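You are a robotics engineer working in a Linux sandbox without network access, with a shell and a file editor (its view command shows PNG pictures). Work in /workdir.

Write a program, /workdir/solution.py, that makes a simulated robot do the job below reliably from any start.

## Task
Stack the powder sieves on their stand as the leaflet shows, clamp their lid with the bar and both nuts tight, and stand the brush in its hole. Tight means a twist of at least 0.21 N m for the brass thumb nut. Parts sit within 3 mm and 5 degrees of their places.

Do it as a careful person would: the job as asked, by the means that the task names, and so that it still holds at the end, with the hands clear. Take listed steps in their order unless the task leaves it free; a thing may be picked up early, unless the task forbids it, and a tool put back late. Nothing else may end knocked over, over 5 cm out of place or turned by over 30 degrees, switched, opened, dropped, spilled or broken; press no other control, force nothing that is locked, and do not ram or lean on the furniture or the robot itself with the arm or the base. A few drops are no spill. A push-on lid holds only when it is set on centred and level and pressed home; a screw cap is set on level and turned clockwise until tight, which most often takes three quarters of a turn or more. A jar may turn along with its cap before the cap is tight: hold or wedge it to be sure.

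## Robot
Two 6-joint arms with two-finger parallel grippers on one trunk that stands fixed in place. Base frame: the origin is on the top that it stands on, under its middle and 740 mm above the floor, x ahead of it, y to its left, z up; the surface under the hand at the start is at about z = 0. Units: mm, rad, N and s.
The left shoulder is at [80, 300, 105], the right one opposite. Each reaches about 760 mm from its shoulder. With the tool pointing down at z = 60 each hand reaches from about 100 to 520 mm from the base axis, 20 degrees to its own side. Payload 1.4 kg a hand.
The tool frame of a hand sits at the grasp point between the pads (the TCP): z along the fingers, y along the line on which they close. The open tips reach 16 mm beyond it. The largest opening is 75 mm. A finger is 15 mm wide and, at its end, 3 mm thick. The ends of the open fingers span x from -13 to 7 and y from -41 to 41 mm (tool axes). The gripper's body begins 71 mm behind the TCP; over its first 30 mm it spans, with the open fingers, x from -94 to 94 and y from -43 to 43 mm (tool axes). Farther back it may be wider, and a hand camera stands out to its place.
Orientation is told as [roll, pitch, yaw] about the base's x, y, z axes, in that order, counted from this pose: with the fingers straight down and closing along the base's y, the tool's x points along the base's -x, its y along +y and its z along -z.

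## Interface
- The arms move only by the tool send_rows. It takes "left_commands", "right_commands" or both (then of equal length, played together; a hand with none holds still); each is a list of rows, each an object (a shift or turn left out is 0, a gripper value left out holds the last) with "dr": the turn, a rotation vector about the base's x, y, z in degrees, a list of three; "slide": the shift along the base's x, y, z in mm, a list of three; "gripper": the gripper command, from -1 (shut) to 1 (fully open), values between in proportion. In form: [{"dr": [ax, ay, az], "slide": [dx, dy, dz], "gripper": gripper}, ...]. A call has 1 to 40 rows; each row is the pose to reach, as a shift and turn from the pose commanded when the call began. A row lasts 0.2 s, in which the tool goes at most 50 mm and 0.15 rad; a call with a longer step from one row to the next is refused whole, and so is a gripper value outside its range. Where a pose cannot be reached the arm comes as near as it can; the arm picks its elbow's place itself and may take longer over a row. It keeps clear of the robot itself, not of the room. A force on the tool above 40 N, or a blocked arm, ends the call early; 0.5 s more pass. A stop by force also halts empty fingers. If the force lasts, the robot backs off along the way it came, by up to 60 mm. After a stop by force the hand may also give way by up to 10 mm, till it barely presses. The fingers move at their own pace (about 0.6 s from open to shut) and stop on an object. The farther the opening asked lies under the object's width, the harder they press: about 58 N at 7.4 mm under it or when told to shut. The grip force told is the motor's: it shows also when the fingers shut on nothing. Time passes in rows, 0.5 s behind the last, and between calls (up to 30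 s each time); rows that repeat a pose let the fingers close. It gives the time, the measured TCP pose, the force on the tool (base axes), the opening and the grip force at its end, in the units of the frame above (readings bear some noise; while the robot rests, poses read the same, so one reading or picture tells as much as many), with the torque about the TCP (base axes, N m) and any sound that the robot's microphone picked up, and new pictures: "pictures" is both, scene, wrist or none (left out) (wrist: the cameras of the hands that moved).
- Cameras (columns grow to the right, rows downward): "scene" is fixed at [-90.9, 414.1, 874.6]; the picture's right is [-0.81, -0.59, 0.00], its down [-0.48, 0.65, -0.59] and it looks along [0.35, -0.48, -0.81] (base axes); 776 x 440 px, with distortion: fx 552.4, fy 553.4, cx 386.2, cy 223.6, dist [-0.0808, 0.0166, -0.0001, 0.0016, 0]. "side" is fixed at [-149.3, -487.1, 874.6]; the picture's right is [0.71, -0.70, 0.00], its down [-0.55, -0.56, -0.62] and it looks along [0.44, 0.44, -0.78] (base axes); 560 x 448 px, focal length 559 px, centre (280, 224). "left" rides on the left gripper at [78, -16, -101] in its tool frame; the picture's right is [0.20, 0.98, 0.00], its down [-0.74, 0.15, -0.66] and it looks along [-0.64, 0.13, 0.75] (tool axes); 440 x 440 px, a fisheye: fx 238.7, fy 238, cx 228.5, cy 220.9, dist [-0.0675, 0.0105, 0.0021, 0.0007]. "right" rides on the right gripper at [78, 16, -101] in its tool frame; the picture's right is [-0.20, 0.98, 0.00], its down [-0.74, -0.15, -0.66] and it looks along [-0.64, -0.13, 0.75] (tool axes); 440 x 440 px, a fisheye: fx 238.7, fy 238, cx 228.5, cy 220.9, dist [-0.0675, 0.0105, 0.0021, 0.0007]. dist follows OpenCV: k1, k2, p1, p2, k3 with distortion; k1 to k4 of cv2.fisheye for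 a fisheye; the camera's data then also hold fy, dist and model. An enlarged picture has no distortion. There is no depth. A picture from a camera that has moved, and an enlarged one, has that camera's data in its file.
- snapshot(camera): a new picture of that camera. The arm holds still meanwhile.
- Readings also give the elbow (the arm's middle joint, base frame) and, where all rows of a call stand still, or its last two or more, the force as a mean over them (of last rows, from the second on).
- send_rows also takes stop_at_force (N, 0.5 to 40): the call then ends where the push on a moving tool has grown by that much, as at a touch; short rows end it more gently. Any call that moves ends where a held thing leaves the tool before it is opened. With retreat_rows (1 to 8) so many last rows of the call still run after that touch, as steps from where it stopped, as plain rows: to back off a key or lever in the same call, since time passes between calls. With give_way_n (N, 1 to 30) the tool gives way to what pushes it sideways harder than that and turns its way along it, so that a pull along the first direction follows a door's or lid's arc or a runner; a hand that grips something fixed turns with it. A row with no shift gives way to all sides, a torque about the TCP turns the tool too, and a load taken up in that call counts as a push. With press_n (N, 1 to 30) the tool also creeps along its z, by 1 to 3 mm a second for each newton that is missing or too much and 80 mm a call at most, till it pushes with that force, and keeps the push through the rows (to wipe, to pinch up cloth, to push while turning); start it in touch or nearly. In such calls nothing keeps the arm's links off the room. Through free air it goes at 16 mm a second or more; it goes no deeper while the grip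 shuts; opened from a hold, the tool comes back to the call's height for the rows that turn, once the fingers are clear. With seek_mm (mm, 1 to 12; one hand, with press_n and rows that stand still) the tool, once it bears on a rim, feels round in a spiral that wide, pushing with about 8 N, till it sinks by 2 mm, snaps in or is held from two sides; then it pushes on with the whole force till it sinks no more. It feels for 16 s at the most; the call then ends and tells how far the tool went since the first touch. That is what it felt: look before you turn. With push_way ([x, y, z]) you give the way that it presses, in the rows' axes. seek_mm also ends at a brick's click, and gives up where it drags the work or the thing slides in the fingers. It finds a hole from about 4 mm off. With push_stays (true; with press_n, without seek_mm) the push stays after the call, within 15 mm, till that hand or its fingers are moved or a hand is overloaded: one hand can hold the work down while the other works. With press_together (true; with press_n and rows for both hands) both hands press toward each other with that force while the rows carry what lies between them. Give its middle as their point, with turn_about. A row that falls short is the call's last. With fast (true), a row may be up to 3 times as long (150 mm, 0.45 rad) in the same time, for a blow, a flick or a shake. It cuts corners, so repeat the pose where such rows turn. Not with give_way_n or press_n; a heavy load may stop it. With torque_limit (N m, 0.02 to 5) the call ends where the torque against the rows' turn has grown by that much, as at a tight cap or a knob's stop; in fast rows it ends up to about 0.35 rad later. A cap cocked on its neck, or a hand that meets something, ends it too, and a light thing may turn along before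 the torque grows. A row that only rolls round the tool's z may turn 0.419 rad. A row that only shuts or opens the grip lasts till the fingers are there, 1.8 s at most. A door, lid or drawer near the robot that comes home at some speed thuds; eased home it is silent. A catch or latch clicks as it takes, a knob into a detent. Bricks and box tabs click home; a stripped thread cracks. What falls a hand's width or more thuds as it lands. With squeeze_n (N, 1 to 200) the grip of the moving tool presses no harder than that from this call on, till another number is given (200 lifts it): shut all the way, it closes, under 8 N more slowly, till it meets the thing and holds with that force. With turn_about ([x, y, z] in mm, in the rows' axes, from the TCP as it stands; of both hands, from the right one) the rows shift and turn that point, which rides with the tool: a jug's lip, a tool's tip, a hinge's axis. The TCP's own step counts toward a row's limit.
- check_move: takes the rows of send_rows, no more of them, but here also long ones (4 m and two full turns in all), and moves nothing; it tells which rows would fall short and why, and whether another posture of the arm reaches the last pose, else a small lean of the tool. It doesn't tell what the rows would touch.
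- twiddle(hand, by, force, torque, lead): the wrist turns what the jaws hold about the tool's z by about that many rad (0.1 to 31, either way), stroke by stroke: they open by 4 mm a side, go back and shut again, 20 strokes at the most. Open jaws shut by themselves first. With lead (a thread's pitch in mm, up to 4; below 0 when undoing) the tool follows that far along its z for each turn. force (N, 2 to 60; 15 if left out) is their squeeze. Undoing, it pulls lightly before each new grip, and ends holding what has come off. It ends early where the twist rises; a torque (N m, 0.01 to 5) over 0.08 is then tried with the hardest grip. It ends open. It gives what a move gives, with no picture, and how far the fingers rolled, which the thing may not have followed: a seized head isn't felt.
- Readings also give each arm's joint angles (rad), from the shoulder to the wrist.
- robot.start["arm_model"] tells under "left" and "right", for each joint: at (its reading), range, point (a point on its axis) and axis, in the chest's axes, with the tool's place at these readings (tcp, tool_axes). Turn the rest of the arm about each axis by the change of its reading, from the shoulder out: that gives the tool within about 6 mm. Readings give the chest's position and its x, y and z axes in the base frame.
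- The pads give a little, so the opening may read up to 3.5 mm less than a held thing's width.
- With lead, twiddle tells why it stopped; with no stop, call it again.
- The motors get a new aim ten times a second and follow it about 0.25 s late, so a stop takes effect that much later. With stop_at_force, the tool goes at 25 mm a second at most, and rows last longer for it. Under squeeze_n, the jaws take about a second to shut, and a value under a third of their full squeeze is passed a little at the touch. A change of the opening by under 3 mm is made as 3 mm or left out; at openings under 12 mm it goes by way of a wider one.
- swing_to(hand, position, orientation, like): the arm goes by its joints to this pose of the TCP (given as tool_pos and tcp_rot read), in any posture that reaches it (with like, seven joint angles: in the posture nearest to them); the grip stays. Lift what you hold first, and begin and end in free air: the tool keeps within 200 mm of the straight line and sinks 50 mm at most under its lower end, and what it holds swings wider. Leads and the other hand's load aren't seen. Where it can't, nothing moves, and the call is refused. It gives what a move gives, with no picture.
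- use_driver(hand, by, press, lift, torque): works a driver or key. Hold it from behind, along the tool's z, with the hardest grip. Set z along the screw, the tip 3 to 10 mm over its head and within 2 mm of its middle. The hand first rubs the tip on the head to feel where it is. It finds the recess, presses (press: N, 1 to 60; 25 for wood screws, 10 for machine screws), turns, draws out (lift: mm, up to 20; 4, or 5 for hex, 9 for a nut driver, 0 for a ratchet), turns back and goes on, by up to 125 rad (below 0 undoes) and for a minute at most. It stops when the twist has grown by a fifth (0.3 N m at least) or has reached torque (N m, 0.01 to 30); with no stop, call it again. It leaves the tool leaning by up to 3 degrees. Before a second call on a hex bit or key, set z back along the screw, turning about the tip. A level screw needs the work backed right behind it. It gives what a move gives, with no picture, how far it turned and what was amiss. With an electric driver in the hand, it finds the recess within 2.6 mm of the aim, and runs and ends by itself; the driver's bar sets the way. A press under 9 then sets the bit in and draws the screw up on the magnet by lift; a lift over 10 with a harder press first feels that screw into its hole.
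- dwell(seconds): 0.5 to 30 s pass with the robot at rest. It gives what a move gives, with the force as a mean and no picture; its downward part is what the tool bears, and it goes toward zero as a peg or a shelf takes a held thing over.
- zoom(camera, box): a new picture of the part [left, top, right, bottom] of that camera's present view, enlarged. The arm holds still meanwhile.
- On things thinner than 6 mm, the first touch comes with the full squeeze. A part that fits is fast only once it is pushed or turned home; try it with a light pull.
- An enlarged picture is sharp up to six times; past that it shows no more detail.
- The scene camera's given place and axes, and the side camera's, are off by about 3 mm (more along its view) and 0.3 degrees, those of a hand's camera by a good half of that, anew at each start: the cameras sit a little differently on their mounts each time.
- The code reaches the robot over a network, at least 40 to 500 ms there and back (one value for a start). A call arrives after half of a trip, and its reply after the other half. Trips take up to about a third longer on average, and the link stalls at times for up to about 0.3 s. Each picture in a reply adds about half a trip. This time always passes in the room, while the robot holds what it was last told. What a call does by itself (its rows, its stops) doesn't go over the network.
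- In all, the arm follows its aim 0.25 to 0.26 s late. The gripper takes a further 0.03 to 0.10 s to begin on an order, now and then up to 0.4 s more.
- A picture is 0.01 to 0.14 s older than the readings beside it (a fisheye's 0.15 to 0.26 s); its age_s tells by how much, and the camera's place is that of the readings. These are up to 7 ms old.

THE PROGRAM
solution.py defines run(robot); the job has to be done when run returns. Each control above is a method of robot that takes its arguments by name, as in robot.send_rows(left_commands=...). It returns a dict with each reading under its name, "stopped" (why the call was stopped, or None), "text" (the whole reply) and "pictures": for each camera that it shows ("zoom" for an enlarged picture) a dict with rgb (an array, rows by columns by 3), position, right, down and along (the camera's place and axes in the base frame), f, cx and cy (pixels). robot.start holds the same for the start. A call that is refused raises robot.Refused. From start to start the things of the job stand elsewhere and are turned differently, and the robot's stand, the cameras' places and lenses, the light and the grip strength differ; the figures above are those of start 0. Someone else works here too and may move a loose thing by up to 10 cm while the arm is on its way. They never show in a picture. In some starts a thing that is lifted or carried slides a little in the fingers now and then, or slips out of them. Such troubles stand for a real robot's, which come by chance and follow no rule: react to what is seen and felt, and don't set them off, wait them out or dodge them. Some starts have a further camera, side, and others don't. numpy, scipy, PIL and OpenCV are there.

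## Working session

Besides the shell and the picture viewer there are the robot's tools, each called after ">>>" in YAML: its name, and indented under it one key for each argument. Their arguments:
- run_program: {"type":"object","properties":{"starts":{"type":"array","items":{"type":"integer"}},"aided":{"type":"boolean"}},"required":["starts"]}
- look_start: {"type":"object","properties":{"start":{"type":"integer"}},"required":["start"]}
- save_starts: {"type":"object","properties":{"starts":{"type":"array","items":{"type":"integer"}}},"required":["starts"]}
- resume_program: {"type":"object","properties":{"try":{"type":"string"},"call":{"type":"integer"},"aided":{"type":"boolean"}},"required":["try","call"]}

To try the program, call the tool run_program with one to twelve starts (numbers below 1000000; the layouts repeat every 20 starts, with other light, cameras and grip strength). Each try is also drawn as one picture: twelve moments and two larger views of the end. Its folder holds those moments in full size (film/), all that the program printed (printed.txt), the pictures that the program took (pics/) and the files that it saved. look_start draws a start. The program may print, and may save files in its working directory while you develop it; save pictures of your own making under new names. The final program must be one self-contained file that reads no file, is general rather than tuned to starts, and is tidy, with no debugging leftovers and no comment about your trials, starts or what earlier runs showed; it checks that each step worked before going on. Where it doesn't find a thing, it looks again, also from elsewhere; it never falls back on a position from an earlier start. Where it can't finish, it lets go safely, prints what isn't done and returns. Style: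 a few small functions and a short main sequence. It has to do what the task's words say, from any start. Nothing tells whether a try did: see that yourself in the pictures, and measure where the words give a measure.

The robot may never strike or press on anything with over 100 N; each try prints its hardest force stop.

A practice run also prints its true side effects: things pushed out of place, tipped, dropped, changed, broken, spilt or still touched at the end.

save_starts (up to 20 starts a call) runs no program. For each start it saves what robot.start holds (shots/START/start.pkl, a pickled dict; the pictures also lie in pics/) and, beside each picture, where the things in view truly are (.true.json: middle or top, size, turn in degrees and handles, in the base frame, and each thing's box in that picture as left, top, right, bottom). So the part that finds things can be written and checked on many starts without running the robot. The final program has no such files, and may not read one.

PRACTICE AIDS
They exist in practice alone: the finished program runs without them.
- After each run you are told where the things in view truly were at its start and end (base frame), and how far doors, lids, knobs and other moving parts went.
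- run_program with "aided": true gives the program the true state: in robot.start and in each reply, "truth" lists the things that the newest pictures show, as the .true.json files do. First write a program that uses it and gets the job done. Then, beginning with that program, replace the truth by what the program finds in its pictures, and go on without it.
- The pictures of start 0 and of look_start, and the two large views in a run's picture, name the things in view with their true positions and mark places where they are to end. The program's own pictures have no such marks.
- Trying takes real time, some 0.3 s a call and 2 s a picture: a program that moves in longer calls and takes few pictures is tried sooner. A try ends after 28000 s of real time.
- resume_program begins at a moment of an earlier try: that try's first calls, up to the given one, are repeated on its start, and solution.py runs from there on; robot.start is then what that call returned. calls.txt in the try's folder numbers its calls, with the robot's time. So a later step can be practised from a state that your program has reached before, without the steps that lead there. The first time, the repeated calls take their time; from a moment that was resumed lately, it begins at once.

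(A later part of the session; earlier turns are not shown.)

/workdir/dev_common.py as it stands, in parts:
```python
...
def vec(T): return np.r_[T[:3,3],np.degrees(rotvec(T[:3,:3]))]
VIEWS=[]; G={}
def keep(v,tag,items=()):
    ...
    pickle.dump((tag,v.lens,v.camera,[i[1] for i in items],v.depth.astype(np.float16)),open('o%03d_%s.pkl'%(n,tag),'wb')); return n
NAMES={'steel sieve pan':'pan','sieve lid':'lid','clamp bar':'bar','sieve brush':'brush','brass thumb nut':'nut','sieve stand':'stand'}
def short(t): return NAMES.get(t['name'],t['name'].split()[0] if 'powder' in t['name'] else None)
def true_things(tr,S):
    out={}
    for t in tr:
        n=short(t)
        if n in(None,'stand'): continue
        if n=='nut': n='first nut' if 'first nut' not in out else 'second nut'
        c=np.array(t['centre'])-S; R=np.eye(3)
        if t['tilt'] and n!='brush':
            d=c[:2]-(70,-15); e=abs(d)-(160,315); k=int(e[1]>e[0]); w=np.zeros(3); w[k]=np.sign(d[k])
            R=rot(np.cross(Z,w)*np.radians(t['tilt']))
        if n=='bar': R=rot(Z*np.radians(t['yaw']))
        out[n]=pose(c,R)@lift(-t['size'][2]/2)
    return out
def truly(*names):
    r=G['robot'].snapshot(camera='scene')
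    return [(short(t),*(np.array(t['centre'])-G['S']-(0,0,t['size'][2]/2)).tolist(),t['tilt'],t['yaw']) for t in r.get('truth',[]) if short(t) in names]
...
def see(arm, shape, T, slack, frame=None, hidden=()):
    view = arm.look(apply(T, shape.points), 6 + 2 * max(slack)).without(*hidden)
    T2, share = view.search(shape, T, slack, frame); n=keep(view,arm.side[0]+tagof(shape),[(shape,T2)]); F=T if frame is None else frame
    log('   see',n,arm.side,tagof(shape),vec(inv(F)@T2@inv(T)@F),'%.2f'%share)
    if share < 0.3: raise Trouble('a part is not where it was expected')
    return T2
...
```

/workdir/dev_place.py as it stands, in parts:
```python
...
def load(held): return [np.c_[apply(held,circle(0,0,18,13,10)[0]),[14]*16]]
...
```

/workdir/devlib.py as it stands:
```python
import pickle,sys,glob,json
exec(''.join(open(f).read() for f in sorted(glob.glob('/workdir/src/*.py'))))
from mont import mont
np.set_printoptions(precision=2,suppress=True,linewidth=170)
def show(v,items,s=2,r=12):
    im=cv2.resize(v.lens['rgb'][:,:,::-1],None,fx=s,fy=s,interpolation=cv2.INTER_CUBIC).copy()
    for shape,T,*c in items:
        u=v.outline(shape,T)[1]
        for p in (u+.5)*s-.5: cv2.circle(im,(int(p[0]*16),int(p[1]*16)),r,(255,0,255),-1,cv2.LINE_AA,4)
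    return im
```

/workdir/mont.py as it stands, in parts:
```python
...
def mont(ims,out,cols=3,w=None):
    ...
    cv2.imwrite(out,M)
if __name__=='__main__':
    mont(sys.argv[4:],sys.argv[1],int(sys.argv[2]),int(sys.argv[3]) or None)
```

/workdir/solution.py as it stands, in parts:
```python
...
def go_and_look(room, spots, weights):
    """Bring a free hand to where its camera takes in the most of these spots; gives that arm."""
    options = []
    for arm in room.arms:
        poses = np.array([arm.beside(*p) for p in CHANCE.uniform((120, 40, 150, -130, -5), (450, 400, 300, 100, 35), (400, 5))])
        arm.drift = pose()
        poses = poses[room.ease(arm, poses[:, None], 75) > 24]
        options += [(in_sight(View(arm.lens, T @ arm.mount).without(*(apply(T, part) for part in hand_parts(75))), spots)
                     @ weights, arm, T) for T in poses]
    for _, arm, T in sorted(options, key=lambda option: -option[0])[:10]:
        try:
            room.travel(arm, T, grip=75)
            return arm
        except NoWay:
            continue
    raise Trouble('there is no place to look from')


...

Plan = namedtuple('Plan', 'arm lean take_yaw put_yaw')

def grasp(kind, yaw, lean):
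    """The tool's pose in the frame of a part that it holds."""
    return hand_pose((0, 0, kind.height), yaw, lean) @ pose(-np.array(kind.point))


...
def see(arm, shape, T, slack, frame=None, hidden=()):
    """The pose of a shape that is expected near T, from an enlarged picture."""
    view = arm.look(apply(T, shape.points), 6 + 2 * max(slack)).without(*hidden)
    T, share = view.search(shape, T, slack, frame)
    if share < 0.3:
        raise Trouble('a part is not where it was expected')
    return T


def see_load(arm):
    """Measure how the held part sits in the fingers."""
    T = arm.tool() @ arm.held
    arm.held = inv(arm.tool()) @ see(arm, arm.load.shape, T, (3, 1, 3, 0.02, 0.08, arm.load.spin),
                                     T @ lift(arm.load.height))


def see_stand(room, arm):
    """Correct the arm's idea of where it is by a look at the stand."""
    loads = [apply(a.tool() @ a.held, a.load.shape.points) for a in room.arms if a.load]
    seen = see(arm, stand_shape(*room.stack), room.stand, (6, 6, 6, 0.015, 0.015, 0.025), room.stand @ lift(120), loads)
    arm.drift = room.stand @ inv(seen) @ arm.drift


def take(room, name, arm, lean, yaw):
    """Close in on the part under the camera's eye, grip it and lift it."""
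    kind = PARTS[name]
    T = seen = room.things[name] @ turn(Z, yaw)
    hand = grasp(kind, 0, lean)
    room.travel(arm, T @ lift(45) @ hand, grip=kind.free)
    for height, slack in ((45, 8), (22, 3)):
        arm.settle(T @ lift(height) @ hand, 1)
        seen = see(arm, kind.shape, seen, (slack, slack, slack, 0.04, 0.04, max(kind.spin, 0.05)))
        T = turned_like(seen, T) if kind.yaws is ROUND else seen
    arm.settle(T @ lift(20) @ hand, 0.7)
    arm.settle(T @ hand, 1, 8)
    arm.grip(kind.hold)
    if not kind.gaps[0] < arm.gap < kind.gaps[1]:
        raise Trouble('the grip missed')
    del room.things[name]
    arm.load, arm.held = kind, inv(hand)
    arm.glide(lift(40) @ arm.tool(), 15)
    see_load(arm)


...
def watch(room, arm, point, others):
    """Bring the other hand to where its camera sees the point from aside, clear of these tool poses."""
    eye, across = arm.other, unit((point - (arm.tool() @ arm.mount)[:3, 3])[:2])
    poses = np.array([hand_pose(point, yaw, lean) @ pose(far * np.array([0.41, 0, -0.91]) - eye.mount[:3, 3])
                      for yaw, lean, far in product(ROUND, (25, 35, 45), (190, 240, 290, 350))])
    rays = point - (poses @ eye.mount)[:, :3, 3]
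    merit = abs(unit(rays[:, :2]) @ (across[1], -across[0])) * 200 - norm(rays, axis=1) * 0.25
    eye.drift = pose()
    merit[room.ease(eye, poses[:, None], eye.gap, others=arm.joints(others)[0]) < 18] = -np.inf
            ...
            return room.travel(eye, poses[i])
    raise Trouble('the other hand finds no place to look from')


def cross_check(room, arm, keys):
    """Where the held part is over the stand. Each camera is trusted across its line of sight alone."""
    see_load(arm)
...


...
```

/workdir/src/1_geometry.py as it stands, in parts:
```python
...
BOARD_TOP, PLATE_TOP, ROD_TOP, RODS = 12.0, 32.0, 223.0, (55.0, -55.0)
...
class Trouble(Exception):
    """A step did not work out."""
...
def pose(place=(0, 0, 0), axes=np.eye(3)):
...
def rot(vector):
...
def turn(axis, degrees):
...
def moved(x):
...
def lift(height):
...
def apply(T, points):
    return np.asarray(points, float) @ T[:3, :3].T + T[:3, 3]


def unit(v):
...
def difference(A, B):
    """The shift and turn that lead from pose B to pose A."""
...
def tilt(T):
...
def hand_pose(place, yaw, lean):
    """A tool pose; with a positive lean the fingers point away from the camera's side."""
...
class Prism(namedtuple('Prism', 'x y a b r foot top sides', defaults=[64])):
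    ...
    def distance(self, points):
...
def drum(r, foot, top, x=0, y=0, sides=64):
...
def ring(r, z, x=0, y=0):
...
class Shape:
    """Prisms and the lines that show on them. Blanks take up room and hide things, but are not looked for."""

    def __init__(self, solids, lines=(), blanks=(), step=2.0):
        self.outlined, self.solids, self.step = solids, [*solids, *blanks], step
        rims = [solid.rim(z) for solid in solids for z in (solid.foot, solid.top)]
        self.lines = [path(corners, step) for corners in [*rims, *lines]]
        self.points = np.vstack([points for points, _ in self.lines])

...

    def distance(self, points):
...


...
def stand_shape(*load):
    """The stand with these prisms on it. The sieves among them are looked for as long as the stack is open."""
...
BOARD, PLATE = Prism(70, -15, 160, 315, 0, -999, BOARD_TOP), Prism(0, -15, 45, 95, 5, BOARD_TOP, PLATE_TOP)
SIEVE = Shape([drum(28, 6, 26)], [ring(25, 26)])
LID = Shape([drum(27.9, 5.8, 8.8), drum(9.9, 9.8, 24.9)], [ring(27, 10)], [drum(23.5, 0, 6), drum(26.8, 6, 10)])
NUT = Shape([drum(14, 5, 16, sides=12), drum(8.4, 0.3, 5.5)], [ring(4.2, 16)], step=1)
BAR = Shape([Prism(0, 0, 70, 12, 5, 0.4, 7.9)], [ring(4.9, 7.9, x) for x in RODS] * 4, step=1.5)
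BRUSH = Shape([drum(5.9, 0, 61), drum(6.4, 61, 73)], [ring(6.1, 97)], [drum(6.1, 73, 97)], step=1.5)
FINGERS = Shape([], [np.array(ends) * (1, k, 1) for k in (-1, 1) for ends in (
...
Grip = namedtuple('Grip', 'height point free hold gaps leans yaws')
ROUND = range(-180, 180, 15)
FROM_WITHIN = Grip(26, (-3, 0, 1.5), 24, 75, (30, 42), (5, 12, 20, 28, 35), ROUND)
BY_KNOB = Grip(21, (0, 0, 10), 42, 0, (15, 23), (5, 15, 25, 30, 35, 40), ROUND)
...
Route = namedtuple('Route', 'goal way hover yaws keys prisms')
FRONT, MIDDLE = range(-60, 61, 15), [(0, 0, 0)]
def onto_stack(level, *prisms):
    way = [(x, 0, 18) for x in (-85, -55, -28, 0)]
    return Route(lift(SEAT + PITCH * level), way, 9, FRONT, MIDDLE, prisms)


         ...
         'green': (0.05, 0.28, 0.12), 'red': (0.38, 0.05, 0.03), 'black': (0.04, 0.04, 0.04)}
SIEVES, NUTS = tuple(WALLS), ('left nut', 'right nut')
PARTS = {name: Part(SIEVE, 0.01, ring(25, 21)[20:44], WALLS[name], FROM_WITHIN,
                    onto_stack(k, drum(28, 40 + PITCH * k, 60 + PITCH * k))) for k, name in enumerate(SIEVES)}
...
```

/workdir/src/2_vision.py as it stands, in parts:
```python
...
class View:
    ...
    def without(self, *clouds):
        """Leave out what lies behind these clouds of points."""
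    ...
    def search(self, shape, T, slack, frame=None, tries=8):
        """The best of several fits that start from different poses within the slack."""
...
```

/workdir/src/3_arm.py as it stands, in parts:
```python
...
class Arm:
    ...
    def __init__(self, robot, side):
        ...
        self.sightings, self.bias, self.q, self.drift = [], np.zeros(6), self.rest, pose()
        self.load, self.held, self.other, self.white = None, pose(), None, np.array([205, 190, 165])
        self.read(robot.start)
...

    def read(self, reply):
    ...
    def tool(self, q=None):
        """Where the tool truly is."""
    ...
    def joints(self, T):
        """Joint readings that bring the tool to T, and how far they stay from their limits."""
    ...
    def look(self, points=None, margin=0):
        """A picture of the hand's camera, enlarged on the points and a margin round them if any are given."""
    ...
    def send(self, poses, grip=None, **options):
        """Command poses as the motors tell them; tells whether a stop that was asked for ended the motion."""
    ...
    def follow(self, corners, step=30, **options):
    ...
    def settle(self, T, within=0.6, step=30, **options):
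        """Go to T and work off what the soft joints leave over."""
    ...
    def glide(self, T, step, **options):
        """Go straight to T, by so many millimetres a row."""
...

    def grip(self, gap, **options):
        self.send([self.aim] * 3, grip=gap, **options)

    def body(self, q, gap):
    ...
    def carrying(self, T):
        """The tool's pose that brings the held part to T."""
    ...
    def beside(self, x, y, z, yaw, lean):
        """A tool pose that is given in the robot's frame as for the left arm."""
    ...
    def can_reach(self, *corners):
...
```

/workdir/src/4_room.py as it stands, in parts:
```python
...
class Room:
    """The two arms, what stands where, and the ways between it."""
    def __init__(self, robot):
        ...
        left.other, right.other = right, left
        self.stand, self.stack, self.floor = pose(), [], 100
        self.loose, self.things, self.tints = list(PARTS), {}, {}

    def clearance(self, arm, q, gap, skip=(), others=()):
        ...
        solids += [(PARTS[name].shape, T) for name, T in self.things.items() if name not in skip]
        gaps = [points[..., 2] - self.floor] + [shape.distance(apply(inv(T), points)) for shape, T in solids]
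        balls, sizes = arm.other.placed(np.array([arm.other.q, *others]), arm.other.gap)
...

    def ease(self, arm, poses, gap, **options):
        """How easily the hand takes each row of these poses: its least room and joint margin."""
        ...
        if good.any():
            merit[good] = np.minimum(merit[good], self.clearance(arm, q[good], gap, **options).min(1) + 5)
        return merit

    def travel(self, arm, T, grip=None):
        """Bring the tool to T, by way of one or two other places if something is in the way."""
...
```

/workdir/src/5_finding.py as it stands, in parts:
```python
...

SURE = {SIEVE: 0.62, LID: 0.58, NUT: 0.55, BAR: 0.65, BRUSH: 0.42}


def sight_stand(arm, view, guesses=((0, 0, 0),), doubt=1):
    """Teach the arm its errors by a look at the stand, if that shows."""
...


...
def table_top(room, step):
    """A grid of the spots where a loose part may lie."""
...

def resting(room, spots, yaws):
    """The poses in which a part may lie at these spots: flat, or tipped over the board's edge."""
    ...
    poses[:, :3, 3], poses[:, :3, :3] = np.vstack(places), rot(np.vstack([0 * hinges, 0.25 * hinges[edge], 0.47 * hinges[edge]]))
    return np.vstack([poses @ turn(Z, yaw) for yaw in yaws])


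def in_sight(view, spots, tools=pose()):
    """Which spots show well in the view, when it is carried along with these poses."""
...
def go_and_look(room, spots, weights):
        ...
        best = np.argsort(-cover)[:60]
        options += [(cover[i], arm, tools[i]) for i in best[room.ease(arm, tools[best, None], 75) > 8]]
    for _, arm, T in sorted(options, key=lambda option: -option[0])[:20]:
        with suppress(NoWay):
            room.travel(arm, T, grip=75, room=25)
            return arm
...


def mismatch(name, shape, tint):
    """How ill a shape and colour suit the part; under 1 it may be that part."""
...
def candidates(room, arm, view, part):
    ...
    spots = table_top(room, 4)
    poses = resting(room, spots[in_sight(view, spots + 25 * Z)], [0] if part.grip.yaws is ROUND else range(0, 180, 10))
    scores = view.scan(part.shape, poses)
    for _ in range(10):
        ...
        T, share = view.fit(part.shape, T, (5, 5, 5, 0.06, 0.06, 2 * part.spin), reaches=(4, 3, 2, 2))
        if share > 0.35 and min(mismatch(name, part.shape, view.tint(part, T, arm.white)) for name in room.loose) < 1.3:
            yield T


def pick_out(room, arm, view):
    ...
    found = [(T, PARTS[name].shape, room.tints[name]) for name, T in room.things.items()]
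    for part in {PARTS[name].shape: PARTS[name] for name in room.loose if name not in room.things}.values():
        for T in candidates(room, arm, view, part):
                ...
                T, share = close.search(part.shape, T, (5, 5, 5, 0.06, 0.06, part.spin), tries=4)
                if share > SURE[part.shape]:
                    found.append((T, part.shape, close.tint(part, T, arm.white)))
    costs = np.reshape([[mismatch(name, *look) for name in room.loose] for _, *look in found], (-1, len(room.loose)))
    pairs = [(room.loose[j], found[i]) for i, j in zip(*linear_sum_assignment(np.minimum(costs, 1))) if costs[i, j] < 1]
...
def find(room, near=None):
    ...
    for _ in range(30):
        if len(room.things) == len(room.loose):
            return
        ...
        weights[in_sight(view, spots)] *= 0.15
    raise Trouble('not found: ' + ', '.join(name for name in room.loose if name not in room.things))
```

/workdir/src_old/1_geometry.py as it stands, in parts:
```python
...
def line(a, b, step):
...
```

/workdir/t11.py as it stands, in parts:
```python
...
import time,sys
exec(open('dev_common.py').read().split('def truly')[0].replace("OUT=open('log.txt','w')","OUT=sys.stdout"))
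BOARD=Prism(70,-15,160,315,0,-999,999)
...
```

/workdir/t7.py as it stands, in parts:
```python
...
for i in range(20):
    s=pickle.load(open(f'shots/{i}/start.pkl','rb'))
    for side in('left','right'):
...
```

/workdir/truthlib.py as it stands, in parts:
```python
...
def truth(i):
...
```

```bash
cd /workdir && python3 - <<'EOF'
import re
def sub(f,a,b,n=1):
    s=open(f).read(); assert a in s,(f,a); open(f,'w').write(s.replace(a,b) if n==0 else s.replace(a,b,n))
g='src/1_geometry.py'
sub(g,'''    """Prisms and the lines that show on them. Blanks take up room and hide things, but are not looked for."""

    def __init__(self, solids, lines=(), blanks=(), step=2.0):
        self.outlined, self.solids, self.step = solids, [*solids, *blanks], step''','''    """Prisms and the lines that show on them. Blanks take up room and hide things, but are not looked for.

    Where the share `sure` of its outline is found in a picture, it is taken to be there.
    """

    def __init__(self, solids, lines=(), blanks=(), step=2.0, sure=0.5):
        self.outlined, self.solids, self.step, self.sure = solids, [*solids, *blanks], step, sure''')
sub(g,"[ring(25, 26)])","[ring(25, 26)], sure=0.62)")
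sub(g,"drum(26.8, 6, 10)])","drum(26.8, 6, 10)], sure=0.62)")
sub(g,"[ring(4.2, 16)], step=1)","[ring(4.2, 16)], step=1, sure=0.55)")
sub(g,"* 4, step=1.5)","* 3, step=1.5, sure=0.68)")
sub(g,"[drum(6.1, 73, 97)], step=1.5)","[drum(6.1, 73, 97)], step=1.5, sure=0.45)")
sub(g,"24, 75, (30, 42)","24, 46, (30, 42)")
sub(g,"(x, 0, 18) for x in","(x, 0, 22) for x in")
a='src/3_arm.py'
sub(a,"self.load, self.held, self.other, self.white = None, pose(), None, np.array([205, 190, 165])","self.load, self.held, self.trail = None, pose(), []\n        self.other, self.white = None, np.array([205, 190, 165])")
sub(a,'''    def grip(self, gap, **options):
        self.send([self.aim] * 3, grip=gap, **options)
''','''    def advance(self, way, within=1):
        """Go on to the last pose of this way, and keep the way in mind."""
        self.trail = list(way)
        self.settle(way[-1], within, 10)

    def back_out(self):
        way, self.trail = self.trail[::-1], []
        if way:
            self.follow(self.joints(way)[0], 10)

    def grip(self, gap, **options):
        self.send([self.aim] * 3, grip=gap, **options)

    def holds(self, name):
        least, most = PARTS[name].grip.gaps
        return least < self.gap < most
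''')
r='src/4_room.py'
sub(r,"self.stand, self.stack, self.floor = pose(), [], 100\n        self.loose, self.things, self.tints = list(PARTS), {}, {}\n",
"self.stand, self.stack = pose(), []\n        self.loose, self.things, self.tints = list(PARTS), {}, {}\n\n    def lost(self):\n        return [name for name in self.loose if name not in (*self.things, *(arm.load for arm in self.arms))]\n")
sub(r,"points[..., 2] - self.floor]","points[..., 2] - (100 if self.lost() else 0)]")
sub(r,"def ease(self, arm, poses, gap, **options):","def ease(self, arm, poses, gap, spare=0, **options):")
sub(r,".min(1) + 5)",".min(1) + 5 - spare)")
f='src/5_finding.py'
sub(f,"SURE = {SIEVE: 0.62, LID: 0.58, NUT: 0.55, BAR: 0.65, BRUSH: 0.42}\n\n\n","")
sub(f,"room.ease(arm, tools[best, None], 75) > 8","room.ease(arm, tools[best, None], 75, spare=20) > 8")
sub(f,", grip=75, room=25)",", grip=75)")
sub(f,'''    poses = resting(room, spots[in_sight(view, spots + 25 * Z)], [0] if part.grip.yaws is ROUND else range(0, 180, 10))
''','''    poses = resting(room, spots[in_sight(view, spots + 25 * Z)], RESTS.get(part.shape, [pose()]))
''')
sub(f,"def resting(room, spots, yaws):","def resting(room, spots, rests):")
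sub(f,"np.vstack([poses @ turn(Z, yaw) for yaw in yaws])","np.vstack([poses @ rest for rest in rests])")
sub(f,"def sight_stand(","RESTS = {BAR: [turn(Z, yaw) @ lift(8) for yaw in range(0, 180, 10)]}\n\n\ndef sight_stand(")
sub(f,"if share > 0.35 and min(mismatch","if share > 0.8 * part.shape.sure and min(mismatch")
sub(f,"share > SURE[part.shape]","share > part.shape.sure")
sub(f,"for name in room.loose if name not in room.things}.values()","for name in room.lost()}.values()")
sub(f,"    costs = np.reshape([[mismatch(name, *look) for name in room.loose] for _, *look in found], (-1, len(room.loose)))",
"    costs = np.reshape([[mismatch(name, *look) + 1e-5 * norm((T - PARTS[name].route.goal)[:2, 3]) for name in room.loose]\n                        for T, *look in found], (-1, len(room.loose)))")
sub(f,"        if len(room.things) == len(room.loose):","        if not room.lost():")
sub(f,"', '.join(name for name in room.loose if name not in room.things)","', '.join(room.lost())")
EOF
cat > src/6_handling.py <<'EOF'


# ---------------------------------------------------------------- taking and placing

Plan = namedtuple('Plan', 'arm lean take_yaw put_yaw')
FROM_ABOVE = [(0, 0, 45), (0, 0, 22)]


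def grasp(grip, yaw, lean):
    """The tool's pose in the frame of a part that it holds."""
    return hand_pose((0, 0, grip.height), yaw, lean) @ pose(-np.array(grip.point))


def along(T, way):
    """The poses that lie by these offsets beside T and up its own axis."""
    return np.array([pose((x, y, 0)) @ T @ lift(z) for x, y, z in way])


def way_to(name, T):
    route = PARTS[name].route
    return route.way if norm((T - route.goal)[:2, 3]) < 25 else FROM_ABOVE


def in_place(name, T):
    return norm((T - PARTS[name].route.goal)[:3, 3] / (4, 4, 3.5)) < 1 and tilt(T) < 4


def plan(room, name, start, route, arms):
    """An arm and grasp that suit both the part's place and the route, if there are any."""
    grip, options = PARTS[name].grip, []

    def ease(T, way, yaws):
        hands = np.array([grasp(grip, yaw, lean) for yaw in yaws])
        return room.ease(arm, along(T, [*way, (0, 0, 4)]) @ hands[:, None], max(grip.free, 36), skip=[name])

    for arm, lean in product(arms, grip.leans):
        put = ease(route.goal, route.way, route.yaws)
        if put.max() > 6:
            take = ease(start, way_to(name, start), grip.yaws)
            options += [(min(take[i], put.max(), 14) + 0.05 * (min(take[i], 40) + min(put.max(), 40)),
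                         Plan(arm, lean, grip.yaws[i], route.yaws[put.argmax()])) for i in np.argsort(-take)[:3]]
    for merit, option in sorted(options, key=lambda option: -option[0])[:8]:
        poses = along(start, [*way_to(name, start), (0, 0, 0)]) @ grasp(grip, option.take_yaw, option.lean)
        if merit > 8 and option.arm.can_reach(*option.arm.joints(poses)[0]):
            return option


def free_spots(room):
    """Routes to free spots on the board, the roomiest and the nearest to the robot's middle first."""
    spots = table_top(room, 25) + BOARD_TOP * Z
    solids = [(stand_shape(), room.stand), *((PARTS[name].shape, T) for name, T in room.things.items())]
    space = np.min([shape.distance(apply(inv(T), spots + 10 * Z)) for shape, T in solids], 0)
    merit = 3 * np.minimum(space, 70) - norm(spots - room.arms[0].base - 280 * X, axis=1)
    fit = (space > 42) & (BOARD.distance(spots - 99 * Z) < -32)
    return [Route(pose(spot), FROM_ABOVE, 10, ROUND, MIDDLE, []) for spot in spots[fit][np.argsort(-merit[fit])]]


def see(arm, shape, T, slack, frame=None, hidden=()):
    """The pose of a shape that is expected near T, from an enlarged picture."""
    view = arm.look(apply(T, shape.points), 6 + 2 * max(slack)).without(*hidden)
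    T, share = view.search(shape, T, slack, frame)
    if share < 0.7 * shape.sure:
        raise Trouble('a part is not where it was expected')
    return T


def see_load(arm):
    """Measure how the held part sits in the fingers."""
    part, T = PARTS[arm.load], arm.tool() @ arm.held
    if not arm.holds(arm.load):
        raise Trouble('it has left the fingers')
    arm.held = inv(arm.tool()) @ see(arm, part.shape, T, (3, 1, 3, 0.02, 0.08, part.spin), T @ lift(part.grip.height))


def see_stand(room, arm):
    """Correct the arm's idea of where it is by a look at the stand."""
    loads = [apply(a.tool() @ a.held, PARTS[a.load].shape.points) for a in room.arms if a.load]
    seen = see(arm, stand_shape(*room.stack), room.stand, (6, 6, 6, 0.015, 0.015, 0.025), room.stand @ lift(120), loads)
    arm.drift = room.stand @ inv(seen) @ arm.drift


def close_in(room, name, T, arm, lean):
    """Bring the open fingers to the part under the camera's eye; gives the part's pose."""
    part, way = PARTS[name], way_to(name, T)
    hand, seen = grasp(part.grip, 0, lean), T
    room.travel(arm, along(T, way)[0] @ hand, grip=part.grip.free)
    for k, slack in enumerate([8] + [3] * (len(way) - 1), 1):
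        arm.advance(along(T, way[:k]) @ hand)
        seen = see(arm, part.shape, seen, (slack, slack, slack, 0.04, 0.04, max(part.spin, 0.05)))
        T = seen @ moved(difference(inv(seen) @ T, pose()) * (0, 0, 0, 0, 0, part.grip.yaws is ROUND))
    arm.advance(along(T, way) @ hand, 0.7)
    arm.settle(T @ hand, 1, 8)
    return T


def take(room, name, arm, lean, yaw):
    grip = PARTS[name].grip
    close_in(room, name, room.things[name] @ turn(Z, yaw), arm, lean)
    arm.grip(grip.hold, squeeze_n=200)
    if not arm.holds(name):
        raise Trouble('the grip missed')
    del room.things[name]
    arm.load, arm.held = name, inv(grasp(grip, 0, lean))
    arm.back_out()
    see_load(arm)


def let_go(room, arm):
    name, arm.load = arm.load, None
    room.things[name] = arm.tool() @ arm.held
    arm.grip(PARTS[name].grip.free)
    arm.back_out()


def set_down(room, arm, goal):
    """Lay the held part on the board."""
    way = arm.carrying(along(goal, FROM_ABOVE))
    room.travel(arm, way[0])
    see_load(arm)
    arm.advance(arm.carrying(along(goal, [*FROM_ABOVE, (0, 0, 10)])))
    arm.glide(arm.carrying(goal @ lift(-6)), 3, stop_at_force=8)
    let_go(room, arm)


def watch(room, arm, point, others):
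    """Bring the other hand to where its camera sees the point from aside, clear of these tool poses."""
    eye, across = arm.other, unit((point - (others[-1] @ arm.mount)[:3, 3])[:2])
    poses = np.array([hand_pose(point, yaw, lean) @ pose(far * np.array([0.41, 0, -0.91]) - eye.mount[:3, 3])
                      for yaw, lean, far in product(ROUND, (25, 35, 45), (190, 240, 290, 350))])
    rays = point - (poses @ eye.mount)[:, :3, 3]
    merit = abs(unit(rays[:, :2]) @ (across[1], -across[0])) * 200 - norm(rays, axis=1) * 0.25
    eye.drift = pose()
    merit[room.ease(eye, poses[:, None], eye.gap, spare=10, others=arm.joints(others)[0]) < 8] = -np.inf
    for i in np.argsort(-merit)[:min(8, np.isfinite(merit).sum())]:
        with suppress(NoWay):
            return room.travel(eye, poses[i])
    raise Trouble('the other hand finds no place to look from')


def cross_check(room, arm, keys):
    """Where the held part is over the stand. Each camera is trusted across its line of sight alone."""
    see_load(arm)
    for eye in (arm, arm.other):
        see_stand(room, eye)
    T = arm.tool() @ arm.held
    aside = see(arm.other, PARTS[arm.load].shape, T, (3, 3, 3, 0.02, 0.02, 0.03))
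    rows, errors = [0.05 * X, 0.05 * Y, 5 * Z], [0, 0, 0]
    for (eye, seen), key in product(((arm, T), (arm.other, aside)), keys):
        across = unit(np.cross(Z, apply(T, key) - (eye.tool() @ eye.mount)[:3, 3]))
        rows.append([*across[:2], np.cross(T[:3, :3] @ key, across)[2]])
        errors.append(across @ (apply(seen, key) - apply(T, key)))
    x, y, spin = np.linalg.lstsq(rows, errors, rcond=None)[0]
    fused = pose(T[:3, 3] + (x, y, (aside - T)[2, 3] / 2), rot(spin * Z) @ T[:3, :3])
    arm.drift = fused @ inv(T) @ arm.drift
    return fused


def line_up(room, arm, goal, route):
    """Bring the held part down to just over its goal, till both cameras agree that it is in line."""
    for height in (route.way[-1][2], *[route.hover] * 4):
        arm.settle(arm.carrying(goal @ lift(height)), 0.6, 6)
        miss = apply(inv(goal) @ cross_check(room, arm, route.keys), route.keys) - route.keys
        if height == route.hover and norm(miss[:, :2], axis=1).max() < 1.8:
            return arm.settle(arm.carrying(goal @ lift(height)), 0.4, 6)
    raise Trouble('it does not line up')


def put(room, arm, yaw):
    """Set the held part in its place on the stand, with the other hand's camera looking on."""
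    name, part = arm.load, PARTS[arm.load]
    goal, way = part.route.goal @ turn(Z, yaw), part.route.way
    room.travel(arm, arm.carrying(along(goal, way)[0]))
    watch(room, arm, goal[:3, 3] + part.route.hover * Z, arm.carrying(along(goal, [*way, (0, 0, 0)])))
    see_load(arm)
    see_stand(room, arm)
    for k in range(len(way)):
        arm.advance(arm.carrying(along(goal, way[:k + 1])), 1.5)
    for _ in range(4):
        line_up(room, arm, goal, part.route)
        arm.glide(arm.carrying(goal @ lift(-1.5)), 2, stop_at_force=10)
        if in_place(name, cross_check(room, arm, part.route.keys)):
            let_go(room, arm)
            room.things[name] = see(arm.other, part.shape, goal, (2, 2, 2, 0.04, 0.04, part.spin))
            return
    raise Trouble('it does not go home')
EOF
cat > t20.py <<'EOF'
from devlib import *
import time
from truthlib import truth
exec(open('dev_common.py').read().split('def truly')[0].split("VIEWS=[]")[1].split('return n\n',1)[1].replace('first nut','left nut').replace('second nut','right nut'))
class Fake:
    def __init__(s,i): s.start=pickle.load(open(f'shots/{i}/start.pkl','rb'))
    def check_move(s,**k): return {'text':''}
def setup(i):
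    tr=truth(i); S=np.array([t['centre'] for t in tr if t['name']=='sieve stand'][0])*[1,1,0]+[0,15,0]
    room=Room(Fake(i)); room.things=true_things(tr,S)
    if room.things['left nut'][1,3]<room.things['right nut'][1,3]: room.things['left nut'],room.things['right nut']=room.things['right nut'],room.things['left nut']
    for a in room.arms: a.base=-S
    for a in room.arms: a.q=a.joints(a.beside(300,380,280,10,35))[0]
    return room,S
if __name__=='__main__':
  for i in map(int,sys.argv[1:]):
    room,S=setup(i); out=[]; t0=time.time()
    room.loose=list(room.things)
    for name,part in PARTS.items():
        if name in room.things:
            p=plan(room,name,room.things[name],part.route,room.arms); txt=''
            if not p:
                for k,r in enumerate(free_spots(room)[:40:2]):
                    p=plan(room,name,r.goal,part.route,room.arms)
                    if p and plan(room,name,room.things[name],r,room.arms): txt='RELAY%d'%k; break
                    p=None
            out.append('%s:%s'%(name[:5],'%s%s%d/%d'%(txt,p.arm.side[0],p.lean,p.put_yaw) if p else 'NONE'))
            del room.things[name]; room.loose.remove(name)
        room.stack+=part.route.prisms
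    print(i,S[:2],' '.join(out),'%.0fs'%(time.time()-t0),flush=True)
EOF
export OMP_NUM_THREADS=1 OPENBLAS_NUM_THREADS=1; (python3 t20.py 0 1 2 3 4 5 6 7 8 9 > v/p0.txt 2>&1 & python3 t20.py 10 11 12 13 14 15 16 17 18 19 > v/p1.txt 2>&1; wait); cat v/p0.txt v/p1.txt
```

```text
0 [230. -75.] pan:l35/0 white:l5/0 blue:r5/0 yello:l20/0 green:r12/0 red:r20/15 black:r20/45 lid:r25/60 bar:l35/-90 left :r30/60 right:r35/60 brush:r55/90 9s
1 [280. -75.] pan:l35/0 white:r20/0 blue:r5/0 yello:r20/0 green:r12/0 red:r12/15 black:r20/45 lid:l30/-45 bar:l40/-90 left :r35/75 right:r30/45 brush:r55/75 8s
2 [280.  25.] pan:r35/0 white:l5/0 blue:r5/0 yello:l5/0 green:r20/0 red:l20/0 black:r20/60 lid:r25/30 bar:l40/-90 left :l30/-45 right:r30/45 brush:r55/75 9s
3 [280. -25.] pan:l35/0 white:l5/0 blue:r5/0 yello:l12/0 green:r12/0 red:l20/-15 black:r20/60 lid:l40/-60 bar:l40/-90 left :l30/-45 right:r30/45 brush:r55/75 10s
4 [280.  25.] pan:l35/0 white:NONE blue:r5/0 yello:l5/0 green:r20/0 red:l20/-15 black:l20/-60 lid:r25/45 bar:l40/-90 left :l30/-45 right:r30/45 brush:r55/60 52s
5 [280.  75.] pan:r35/0 white:l5/0 blue:r20/0 yello:l5/0 green:l20/0 red:NONE black:l20/-60 lid:l25/-30 bar:l45/-90 left :l30/-45 right:r35/75 brush:r55/60 42s
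6 [230. 125.] pan:r35/0 white:l5/0 blue:r35/0 yello:l5/0 green:l20/0 red:l20/-60 black:l20/-45 lid:l25/-60 bar:l45/-90 left :l35/-30 right:l35/-75 brush:r55/60 8s
7 [280. -75.] pan:r35/0 white:r5/0 blue:r12/0 yello:l20/0 green:r12/0 red:r12/15 black:r20/45 lid:NONE bar:l40/-90 left :l35/-75 right:r30/45 brush:r55/75 48s
8 [280.  75.] pan:r35/0 white:l5/0 blue:r20/0 yello:l5/0 green:l12/0 red:NONE black:l20/-60 lid:l25/-30 bar:l45/-90 left :l30/-45 right:r35/75 brush:r55/60 38s
9 [280.  25.] pan:r35/0 white:r5/0 blue:r5/0 yello:l5/0 green:r20/0 red:l20/-60 black:l20/-15 lid:l40/-60 bar:l40/-90 left :l30/-45 right:r30/45 brush:r55/45 8s
10 [280.  25.] pan:r35/0 white:l5/0 blue:r5/0 yello:l5/0 green:l12/0 red:l20/-60 black:l20/-60 lid:r25/30 bar:l40/-90 left :l30/-45 right:r30/45 brush:r55/60 9s
11 [280. -75.] pan:l35/0 white:r5/0 blue:r20/0 yello:l20/0 green:r12/0 red:r20/0 black:r20/60 lid:NONE bar:l40/-90 left :r35/75 right:r30/45 brush:r55/75 53s
12 [280. 125.] pan:r35/0 white:l5/0 blue:r28/0 yello:l12/0 green:l12/0 red:NONE black:l20/-15 lid:l25/-45 bar:NONE left :l35/-45 right:l30/-45 brush:r55/60 49s
13 [280.  75.] pan:r35/0 white:l5/0 blue:r20/0 yello:l5/0 green:l12/0 red:l12/-15 black:l20/-45 lid:l25/-45 bar:l45/-90 left :l30/-45 right:r35/75 brush:r55/75 10s
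14 [280. -75.] pan:r35/0 white:r5/0 blue:r5/0 yello:l20/0 green:r12/0 red:l20/-60 black:r20/60 lid:r40/60 bar:l40/-90 left :r35/75 right:r30/45 brush:r55/75 9s
15 [280. -75.] pan:l35/0 white:r5/0 blue:r5/0 yello:l20/0 green:r12/0 red:r12/15 black:r20/15 lid:r25/30 bar:l40/-90 left :r35/75 right:r30/45 brush:r55/75 9s
16 [280. -75.] pan:l35/0 white:r5/0 blue:r12/0 yello:l20/0 green:r12/0 red:r20/0 black:r20/45 lid:r25/60 bar:l40/-90 left :r35/75 right:r30/45 brush:r55/75 8s
17 [280.  25.] pan:r35/0 white:r28/0 blue:r5/0 yello:l5/0 green:r20/0 red:l20/-15 black:l20/-45 lid:l25/-60 bar:l40/-90 left :l30/-45 right:r30/45 brush:r55/75 8s
18 [280.  25.] pan:r35/0 white:l5/0 blue:r5/0 yello:l5/0 green:r20/0 red:r20/15 black:l20/-45 lid:r25/60 bar:l40/-90 left :l30/-45 right:r30/45 brush:r55/60 8s
19 [280.  25.] pan:r35/0 white:l5/0 blue:r5/0 yello:l5/0 green:l12/0 red:NONE black:l20/-15 lid:r25/30 bar:l40/-90 left :l30/-45 right:r35/75 brush:r55/60 39s
```

```bash
cd /workdir && cat > t21.py <<'EOF'
from t20 import *
for i,name in ((4,'white'),(5,'red'),(8,'red'),(12,'red'),(19,'red'),(7,'lid'),(11,'lid'),(12,'bar')):
    room,S=setup(i); room.loose=list(room.things)
    for n,part in PARTS.items():
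        if n==name: break
        del room.things[n]; room.loose.remove(n); room.stack+=part.route.prisms
    T=room.things[name]; print(i,name,T[:3,3]+S,'tilt %.0f'%tilt(T),T[:3,2])
    grip=part.grip
    for arm in room.arms:
        o=[]
        for lean in sorted({*grip.leans,-25,-15,-5,45,50}):
            H=np.array([grasp(grip,y,lean) for y in grip.yaws]); P=along(T,[*FROM_ABOVE,(0,0,4)])@H[:,None]
            e=room.ease(arm,P,max(grip.free,36),skip=[name]); k=e.argmax(); m=arm.joints(P)[1].min(1)
            H=np.array([grasp(grip,y,lean) for y in part.route.yaws]); P=along(part.route.goal,[*part.route.way,(0,0,4)])@H[:,None]
            o.append('%d:%.0f(m%.0f,y%d)|%.0f'%(lean,e[k],m[k]*120,grip.yaws[k],room.ease(arm,P,max(grip.free,36),skip=[name]).max()))
        print('   ',arm.side,' '.join(o))
EOF
OMP_NUM_THREADS=1 python3 t21.py
```

```text
4 white [170.58 292.     6.5 ] tilt 16 [-0.28  0.    0.96]
    left -25:-2(m-2,y135)|-4 -15:-8(m-8,y135)|3 -5:-4(m-4,y135)|9 5:-1(m-1,y-150)|14 12:-10(m-10,y-135)|13 20:-1(m-1,y-105)|10 28:-4(m-4,y0)|12 35:-120(m-120,y-180)|11 45:-120(m-120,y-180)|12 50:-120(m-120,y-180)|12
    right -25:-120(m-120,y-180)|-12 -15:-120(m-120,y-180)|2 -5:-120(m-120,y-180)|7 5:-120(m-120,y-180)|14 12:-120(m-120,y-180)|13 20:-120(m-120,y-180)|8 28:-120(m-120,y-180)|12 35:-11(m82,y90)|11 45:-5(m92,y120)|12 50:5(m55,y135)|12
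5 red [162. 304.   0.] tilt 0 [0. 0. 1.]
    left -25:16(m21,y45)|4 -15:15(m27,y45)|4 -5:8(m31,y45)|0 5:-1(m35,y45)|3 12:-3(m39,y30)|13 20:-0(m-0,y-105)|12 28:-5(m1,y-90)|12 35:-8(m4,y-75)|11 45:-1(m-1,y-45)|12 50:-9(m-9,y45)|12
    right -25:-120(m-120,y-180)|-1 -15:-120(m-120,y-180)|-6 -5:-120(m-120,y-180)|-21 5:-120(m-120,y-180)|-120 12:-120(m-120,y-180)|-120 20:-120(m-120,y-180)|12 28:-120(m-120,y-180)|12 35:-120(m-120,y-180)|11 45:9(m46,y120)|12 50:7(m122,y105)|12
8 red [169.58 280.     6.5 ] tilt 16 [-0.28  0.    0.96]
    left -25:-1(m26,y30)|4 -15:-1(m-1,y-150)|4 -5:-0(m-0,y-150)|0 5:-12(m36,y15)|3 12:-15(m-15,y105)|13 20:-0(m-0,y-120)|12 28:-1(m-1,y-30)|12 35:-120(m-120,y-180)|11 45:-120(m-120,y-180)|12 50:-120(m-120,y-180)|12
    right -25:-3(m-3,y-45)|-1 -15:-120(m-120,y-180)|-6 -5:-120(m-120,y-180)|-21 5:-120(m-120,y-180)|-120 12:-120(m-120,y-180)|-120 20:-120(m-120,y-180)|12 28:-120(m-120,y-180)|12 35:-9(m99,y75)|11 45:4(m51,y135)|12 50:7(m72,y135)|12
12 red [161. 304.   0.] tilt 0 [0. 0. 1.]
    left -25:15(m21,y45)|1 -15:14(m26,y45)|1 -5:7(m31,y45)|-2 5:-2(m35,y45)|6 12:-4(m39,y30)|13 20:-1(m-1,y-105)|12 28:-6(m1,y-90)|12 35:-9(m3,y-75)|11 45:-0(m-0,y45)|12 50:-10(m-10,y45)|12
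    right -25:-120(m-120,y-180)|-10 -15:-120(m-120,y-180)|-20 -5:-120(m-120,y-180)|-120 5:-120(m-120,y-180)|-120 12:-120(m-120,y-180)|-120 20:-120(m-120,y-180)|-120 28:-120(m-120,y-180)|11 35:-120(m-120,y-180)|11 45:8(m46,y120)|12 50:8(m122,y105)|12
19 red [187.1  272.    10.52] tilt 28 [-0.47  0.    0.88]
    left -25:-1(m-1,y120)|4 -15:-1(m-1,y-165)|4 -5:-7(m-7,y105)|-2 5:-7(m-7,y-165)|-5 12:-4(m-4,y-165)|10 20:-1(m-1,y-30)|12 28:-120(m-120,y-180)|12 35:-120(m-120,y-180)|11 45:-120(m-120,y-180)|12 50:-120(m-120,y-180)|12
    right -25:-1(m-1,y-45)|4 -15:-120(m-120,y-180)|4 -5:-120(m-120,y-180)|-8 5:-120(m-120,y-180)|-23 12:-120(m-120,y-180)|6 20:-120(m-120,y-180)|12 28:-12(m79,y75)|12 35:-12(m120,y75)|11 45:-1(m70,y135)|12 50:4(m84,y135)|12
7 lid [ 164.58 -299.      3.1 ] tilt 7 [-0.12  0.    0.99]
    left -25:-120(m-120,y-180)|-8 -15:-120(m-120,y-180)|-120 -5:-120(m-120,y-180)|-120 5:-120(m-120,y-180)|-120 15:-120(m-120,y-180)|-120 25:-120(m-120,y-180)|13 30:-120(m-120,y-180)|15 35:-5(m50,y-90)|15 40:-3(m81,y-105)|15 45:2(m77,y-120)|15 50:7(m105,y-120)|15
    right -25:9(m23,y-45)|-13 -15:7(m27,y-45)|-17 -5:-1(m31,y-45)|-23 5:-4(m35,y-30)|-23 15:-9(m-9,y120)|5 25:-0(m-0,y-90)|16 30:-21(m-21,y90)|15 35:-3(m-3,y45)|15 40:-16(m-16,y-45)|15 45:-120(m-120,y-180)|15 50:-120(m-120,y-180)|15
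11 lid [ 164.58 -284.      3.1 ] tilt 7 [-0.12  0.    0.99]
    left -25:-120(m-120,y-180)|-8 -15:-120(m-120,y-180)|-120 -5:-120(m-120,y-180)|-120 5:-120(m-120,y-180)|-120 15:-120(m-120,y-180)|-120 25:-120(m-120,y-180)|13 30:-120(m-120,y-180)|15 35:-3(m83,y-90)|15 40:2(m67,y-120)|15 45:6(m92,y-120)|15 50:7(m112,y-120)|15
    right -25:9(m23,y-45)|-13 -15:5(m28,y-30)|-17 -5:5(m32,y-30)|-23 5:-6(m34,y-30)|-24 15:-5(m-5,y-105)|5 25:-2(m-2,y105)|16 30:-0(m-0,y90)|15 35:-1(m-1,y60)|15 40:-13(m-13,y60)|15 45:-120(m-120,y-180)|15 50:-120(m-120,y-180)|15
12 bar [420. 320.  24.] tilt 0 [0. 0. 1.]
    left -25:18(m37,y0)|-13 -15:19(m39,y0)|-120 -5:19(m37,y180)|-120 20:18(m31,y0)|-120 30:17(m24,y0)|-11 35:17(m19,y0)|-5 40:17(m26,y180)|1 45:17(m21,y180)|6 50:14(m14,y180)|11
    right -25:-120(m-120,y0)|-120 -15:-120(m-120,y0)|-120 -5:-120(m-120,y0)|-120 20:-120(m-120,y0)|-120 30:-120(m-120,y0)|-120 35:-120(m-120,y0)|-120 40:-120(m-120,y0)|12 45:-120(m-120,y0)|18 50:-120(m-120,y0)|18
```

```bash
cd /workdir && cat > t22.py <<'EOF'
from t20 import *
for i,name in ((4,'white'),(5,'red'),(8,'red'),(12,'red'),(19,'red'),(7,'lid'),(11,'lid')):
    room,S=setup(i); room.loose=list(room.things)
    for n,part in PARTS.items():
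        if n==name: break
        del room.things[n]; room.loose.remove(n); room.stack+=part.route.prisms
    T=room.things[name]; print(i,name,T[:3,3]+S,'tilt %.0f'%tilt(T),T[:3,2])
    for side in ((-26.5,26.5) if name!='lid' else (0,)):
      for arm in room.arms:
        o=[]
        for lean in (-30,-20,-10,0,10,20,30,40,45):
            H=np.array([turn(Z,y)@pose((0,side,0))@grasp(Grip(21,(0,0,10),0,0,0,0,0),0,lean) for y in ROUND]); P=along(T,[(0,0,35),(0,0,4)])@H[:,None]
            e=room.ease(arm,P,24,skip=[name]); k=e.argmax(); m=arm.joints(P)[1].min(1)
            o.append('%d:%.0f(m%.0f,y%d)'%(lean,e[k],m[k]*120,ROUND[k]))
        print('   ',side,arm.side,' '.join(o))
EOF
OMP_NUM_THREADS=1 python3 t22.py; python3 - <<'EOF'
import cv2
from mont import mont
ims=[]
for i in (5,19,7):
    for c in ('scene','side'):
        im=cv2.imread(f'/workdir/shots/{i}/pics/000_{c}.png')
        if im is not None: ims.append(im)
mont(ims,'/workdir/v/m.jpg',2,800)
EOF
```

```text
4 white [170.58 292.     6.5 ] tilt 16 [-0.28  0.    0.96]
    -26.5 left -30:24(m31,y45) -20:18(m36,y45) -10:12(m41,y30) 0:3(m43,y15) 10:-1(m-1,y135) 20:-0(m12,y90) 30:-5(m-5,y0) 40:-120(m-120,y-180) 45:-120(m-120,y-180)
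    -26.5 right -30:-2(m-2,y-45) -20:-7(m-7,y-45) -10:-120(m-120,y-180) 0:-120(m-120,y-180) 10:-120(m-120,y-180) 20:-120(m-120,y-180) 30:10(m39,y75) 40:16(m86,y105) 45:18(m115,y105)
    26.5 left -30:2(m31,y-105) -20:8(m34,y-90) -10:7(m38,y-75) 0:1(m38,y-90) 10:-1(m36,y-90) 20:-0(m-0,y-120) 30:-0(m-0,y-75) 40:-120(m-120,y-180) 45:-120(m-120,y-180)
    26.5 right -30:-17(m-17,y-150) -20:-12(m-12,y-150) -10:-120(m-120,y-180) 0:-120(m-120,y-180) 10:-120(m-120,y-180) 20:-120(m-120,y-180) 30:-23(m34,y90) 40:-5(m53,y135) 45:0(m72,y135)
5 red [162. 304.   0.] tilt 0 [0. 0. 1.]
    -26.5 left -30:13(m21,y15) -20:12(m30,y30) -10:12(m36,y30) 0:12(m42,y30) 10:13(m45,y30) 20:10(m29,y90) 30:9(m11,y90) 40:5(m20,y60) 45:4(m4,y60)
    -26.5 right -30:-2(m-2,y-45) -20:-120(m-120,y-180) -10:-120(m-120,y-180) 0:-120(m-120,y-180) 10:-120(m-120,y-180) 20:-120(m-120,y-180) 30:-120(m-120,y-180) 40:9(m95,y75) 45:9(m113,y90)
    26.5 left -30:10(m33,y-90) -20:10(m33,y-60) -10:11(m37,y-45) 0:12(m41,y-45) 10:11(m43,y-45) 20:10(m33,y-75) 30:9(m24,y-75) 40:9(m17,y-60) 45:-2(m-2,y-60)
    26.5 right -30:-13(m-13,y-150) -20:-120(m-120,y-180) -10:-120(m-120,y-180) 0:-120(m-120,y-180) 10:-120(m-120,y-180) 20:-120(m-120,y-180) 30:-120(m-120,y-180) 40:-4(m67,y120) 45:0(m97,y120)
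8 red [169.58 280.     6.5 ] tilt 16 [-0.28  0.    0.96]
    -26.5 left -30:24(m33,y45) -20:20(m37,y30) -10:12(m41,y15) 0:4(m43,y15) 10:0(m33,y75) 20:1(m14,y75) 30:-3(m-3,y45) 40:-120(m-120,y-180) 45:-120(m-120,y-180)
    -26.5 right -30:15(m15,y-30) -20:-7(m-7,y-45) -10:-120(m-120,y-180) 0:-120(m-120,y-180) 10:-120(m-120,y-180) 20:-120(m-120,y-180) 30:13(m52,y90) 40:17(m120,y90) 45:19(m142,y90)
    26.5 left -30:3(m30,y-120) -20:7(m33,y-105) -10:7(m39,y-75) 0:2(m36,y-105) 10:1(m35,y-105) 20:1(m28,y-105) 30:-1(m3,y-90) 40:-120(m-120,y-180) 45:-120(m-120,y-180)
    26.5 right -30:-16(m-16,y-150) -20:-12(m-12,y-150) -10:-120(m-120,y-180) 0:-120(m-120,y-180) 10:-120(m-120,y-180) 20:-120(m-120,y-180) 30:-19(m51,y120) 40:0(m64,y135) 45:6(m80,y135)
12 red [161. 304.   0.] tilt 0 [0. 0. 1.]
    -26.5 left -30:13(m21,y15) -20:12(m30,y30) -10:12(m36,y30) 0:13(m41,y30) 10:13(m45,y30) 20:10(m28,y90) 30:9(m25,y75) 40:4(m20,y60) 45:3(m3,y60)
    -26.5 right -30:-3(m-3,y-45) -20:-120(m-120,y-180) -10:-120(m-120,y-180) 0:-120(m-120,y-180) 10:-120(m-120,y-180) 20:-120(m-120,y-180) 30:-120(m-120,y-180) 40:9(m95,y75) 45:9(m83,y105)
    26.5 left -30:10(m34,y-105) -20:10(m36,y-90) -10:11(m37,y-60) 0:12(m41,y-45) 10:12(m43,y-45) 20:10(m10,y-105) 30:9(m23,y-75) 40:9(m16,y-60) 45:-3(m-3,y-60)
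    26.5 right -30:-13(m-13,y-150) -20:-120(m-120,y-180) -10:-120(m-120,y-180) 0:-120(m-120,y-180) 10:-120(m-120,y-180) 20:-120(m-120,y-180) 30:-120(m-120,y-180) 40:-5(m67,y120) 45:-1(m97,y120)
19 red [187.1  272.    10.52] tilt 28 [-0.47  0.    0.88]
    -26.5 left -30:22(m40,y30) -20:15(m45,y15) -10:9(m48,y15) 0:-1(m45,y0) 10:-1(m-1,y105) 20:-4(m-4,y-60) 30:-23(m-23,y-15) 40:-120(m-120,y-180) 45:-120(m-120,y-180)
    -26.5 right -30:22(m33,y-30) -20:12(m19,y-30) -10:-16(m-16,y-45) 0:-120(m-120,y-180) 10:-120(m-120,y-180) 20:-120(m-120,y-180) 30:9(m99,y60) 40:11(m136,y90) 45:13(m153,y90)
    26.5 left -30:-17(m32,y-135) -20:-1(m-1,y120) -10:1(m36,y-105) 0:-2(m38,y-105) 10:-3(m-3,y165) 20:-7(m-7,y-15) 30:-8(m-8,y-90) 40:-120(m-120,y-180) 45:-120(m-120,y-180)
    26.5 right -30:7(m7,y-45) -20:-15(m-15,y-150) -10:-9(m-9,y-150) 0:-120(m-120,y-180) 10:-120(m-120,y-180) 20:-120(m-120,y-180) 30:-15(m46,y135) 40:1(m32,y150) 45:8(m43,y150)
7 lid [ 164.58 -299.      3.1 ] tilt 7 [-0.12  0.    0.99]
    0 left -30:-11(m-11,y150) -20:-120(m-120,y-180) -10:-120(m-120,y-180) 0:-120(m-120,y-180) 10:-120(m-120,y-180) 20:-120(m-120,y-180) 30:-120(m-120,y-180) 40:4(m87,y-105) 45:7(m83,y-120)
    0 right -30:15(m27,y-60) -20:9(m31,y-45) -10:7(m35,y-45) 0:-2(m37,y-45) 10:-4(m40,y-30) 20:-2(m-2,y105) 30:-16(m3,y-75) 40:-10(m-10,y-45) 45:-120(m-120,y-180)
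11 lid [ 164.58 -284.      3.1 ] tilt 7 [-0.12  0.    0.99]
    0 left -30:1(m1,y45) -20:-120(m-120,y-180) -10:-120(m-120,y-180) 0:-120(m-120,y-180) 10:-120(m-120,y-180) 20:-120(m-120,y-180) 30:-20(m25,y-75) 40:6(m73,y-120) 45:10(m96,y-120)
    0 right -30:16(m27,y-45) -20:12(m31,y-45) -10:6(m35,y-30) 0:2(m38,y-30) 10:-9(m41,y-15) 20:-8(m-8,y120) 30:-15(m1,y90) 40:-9(m-9,y60) 45:-120(m-120,y-180)
```

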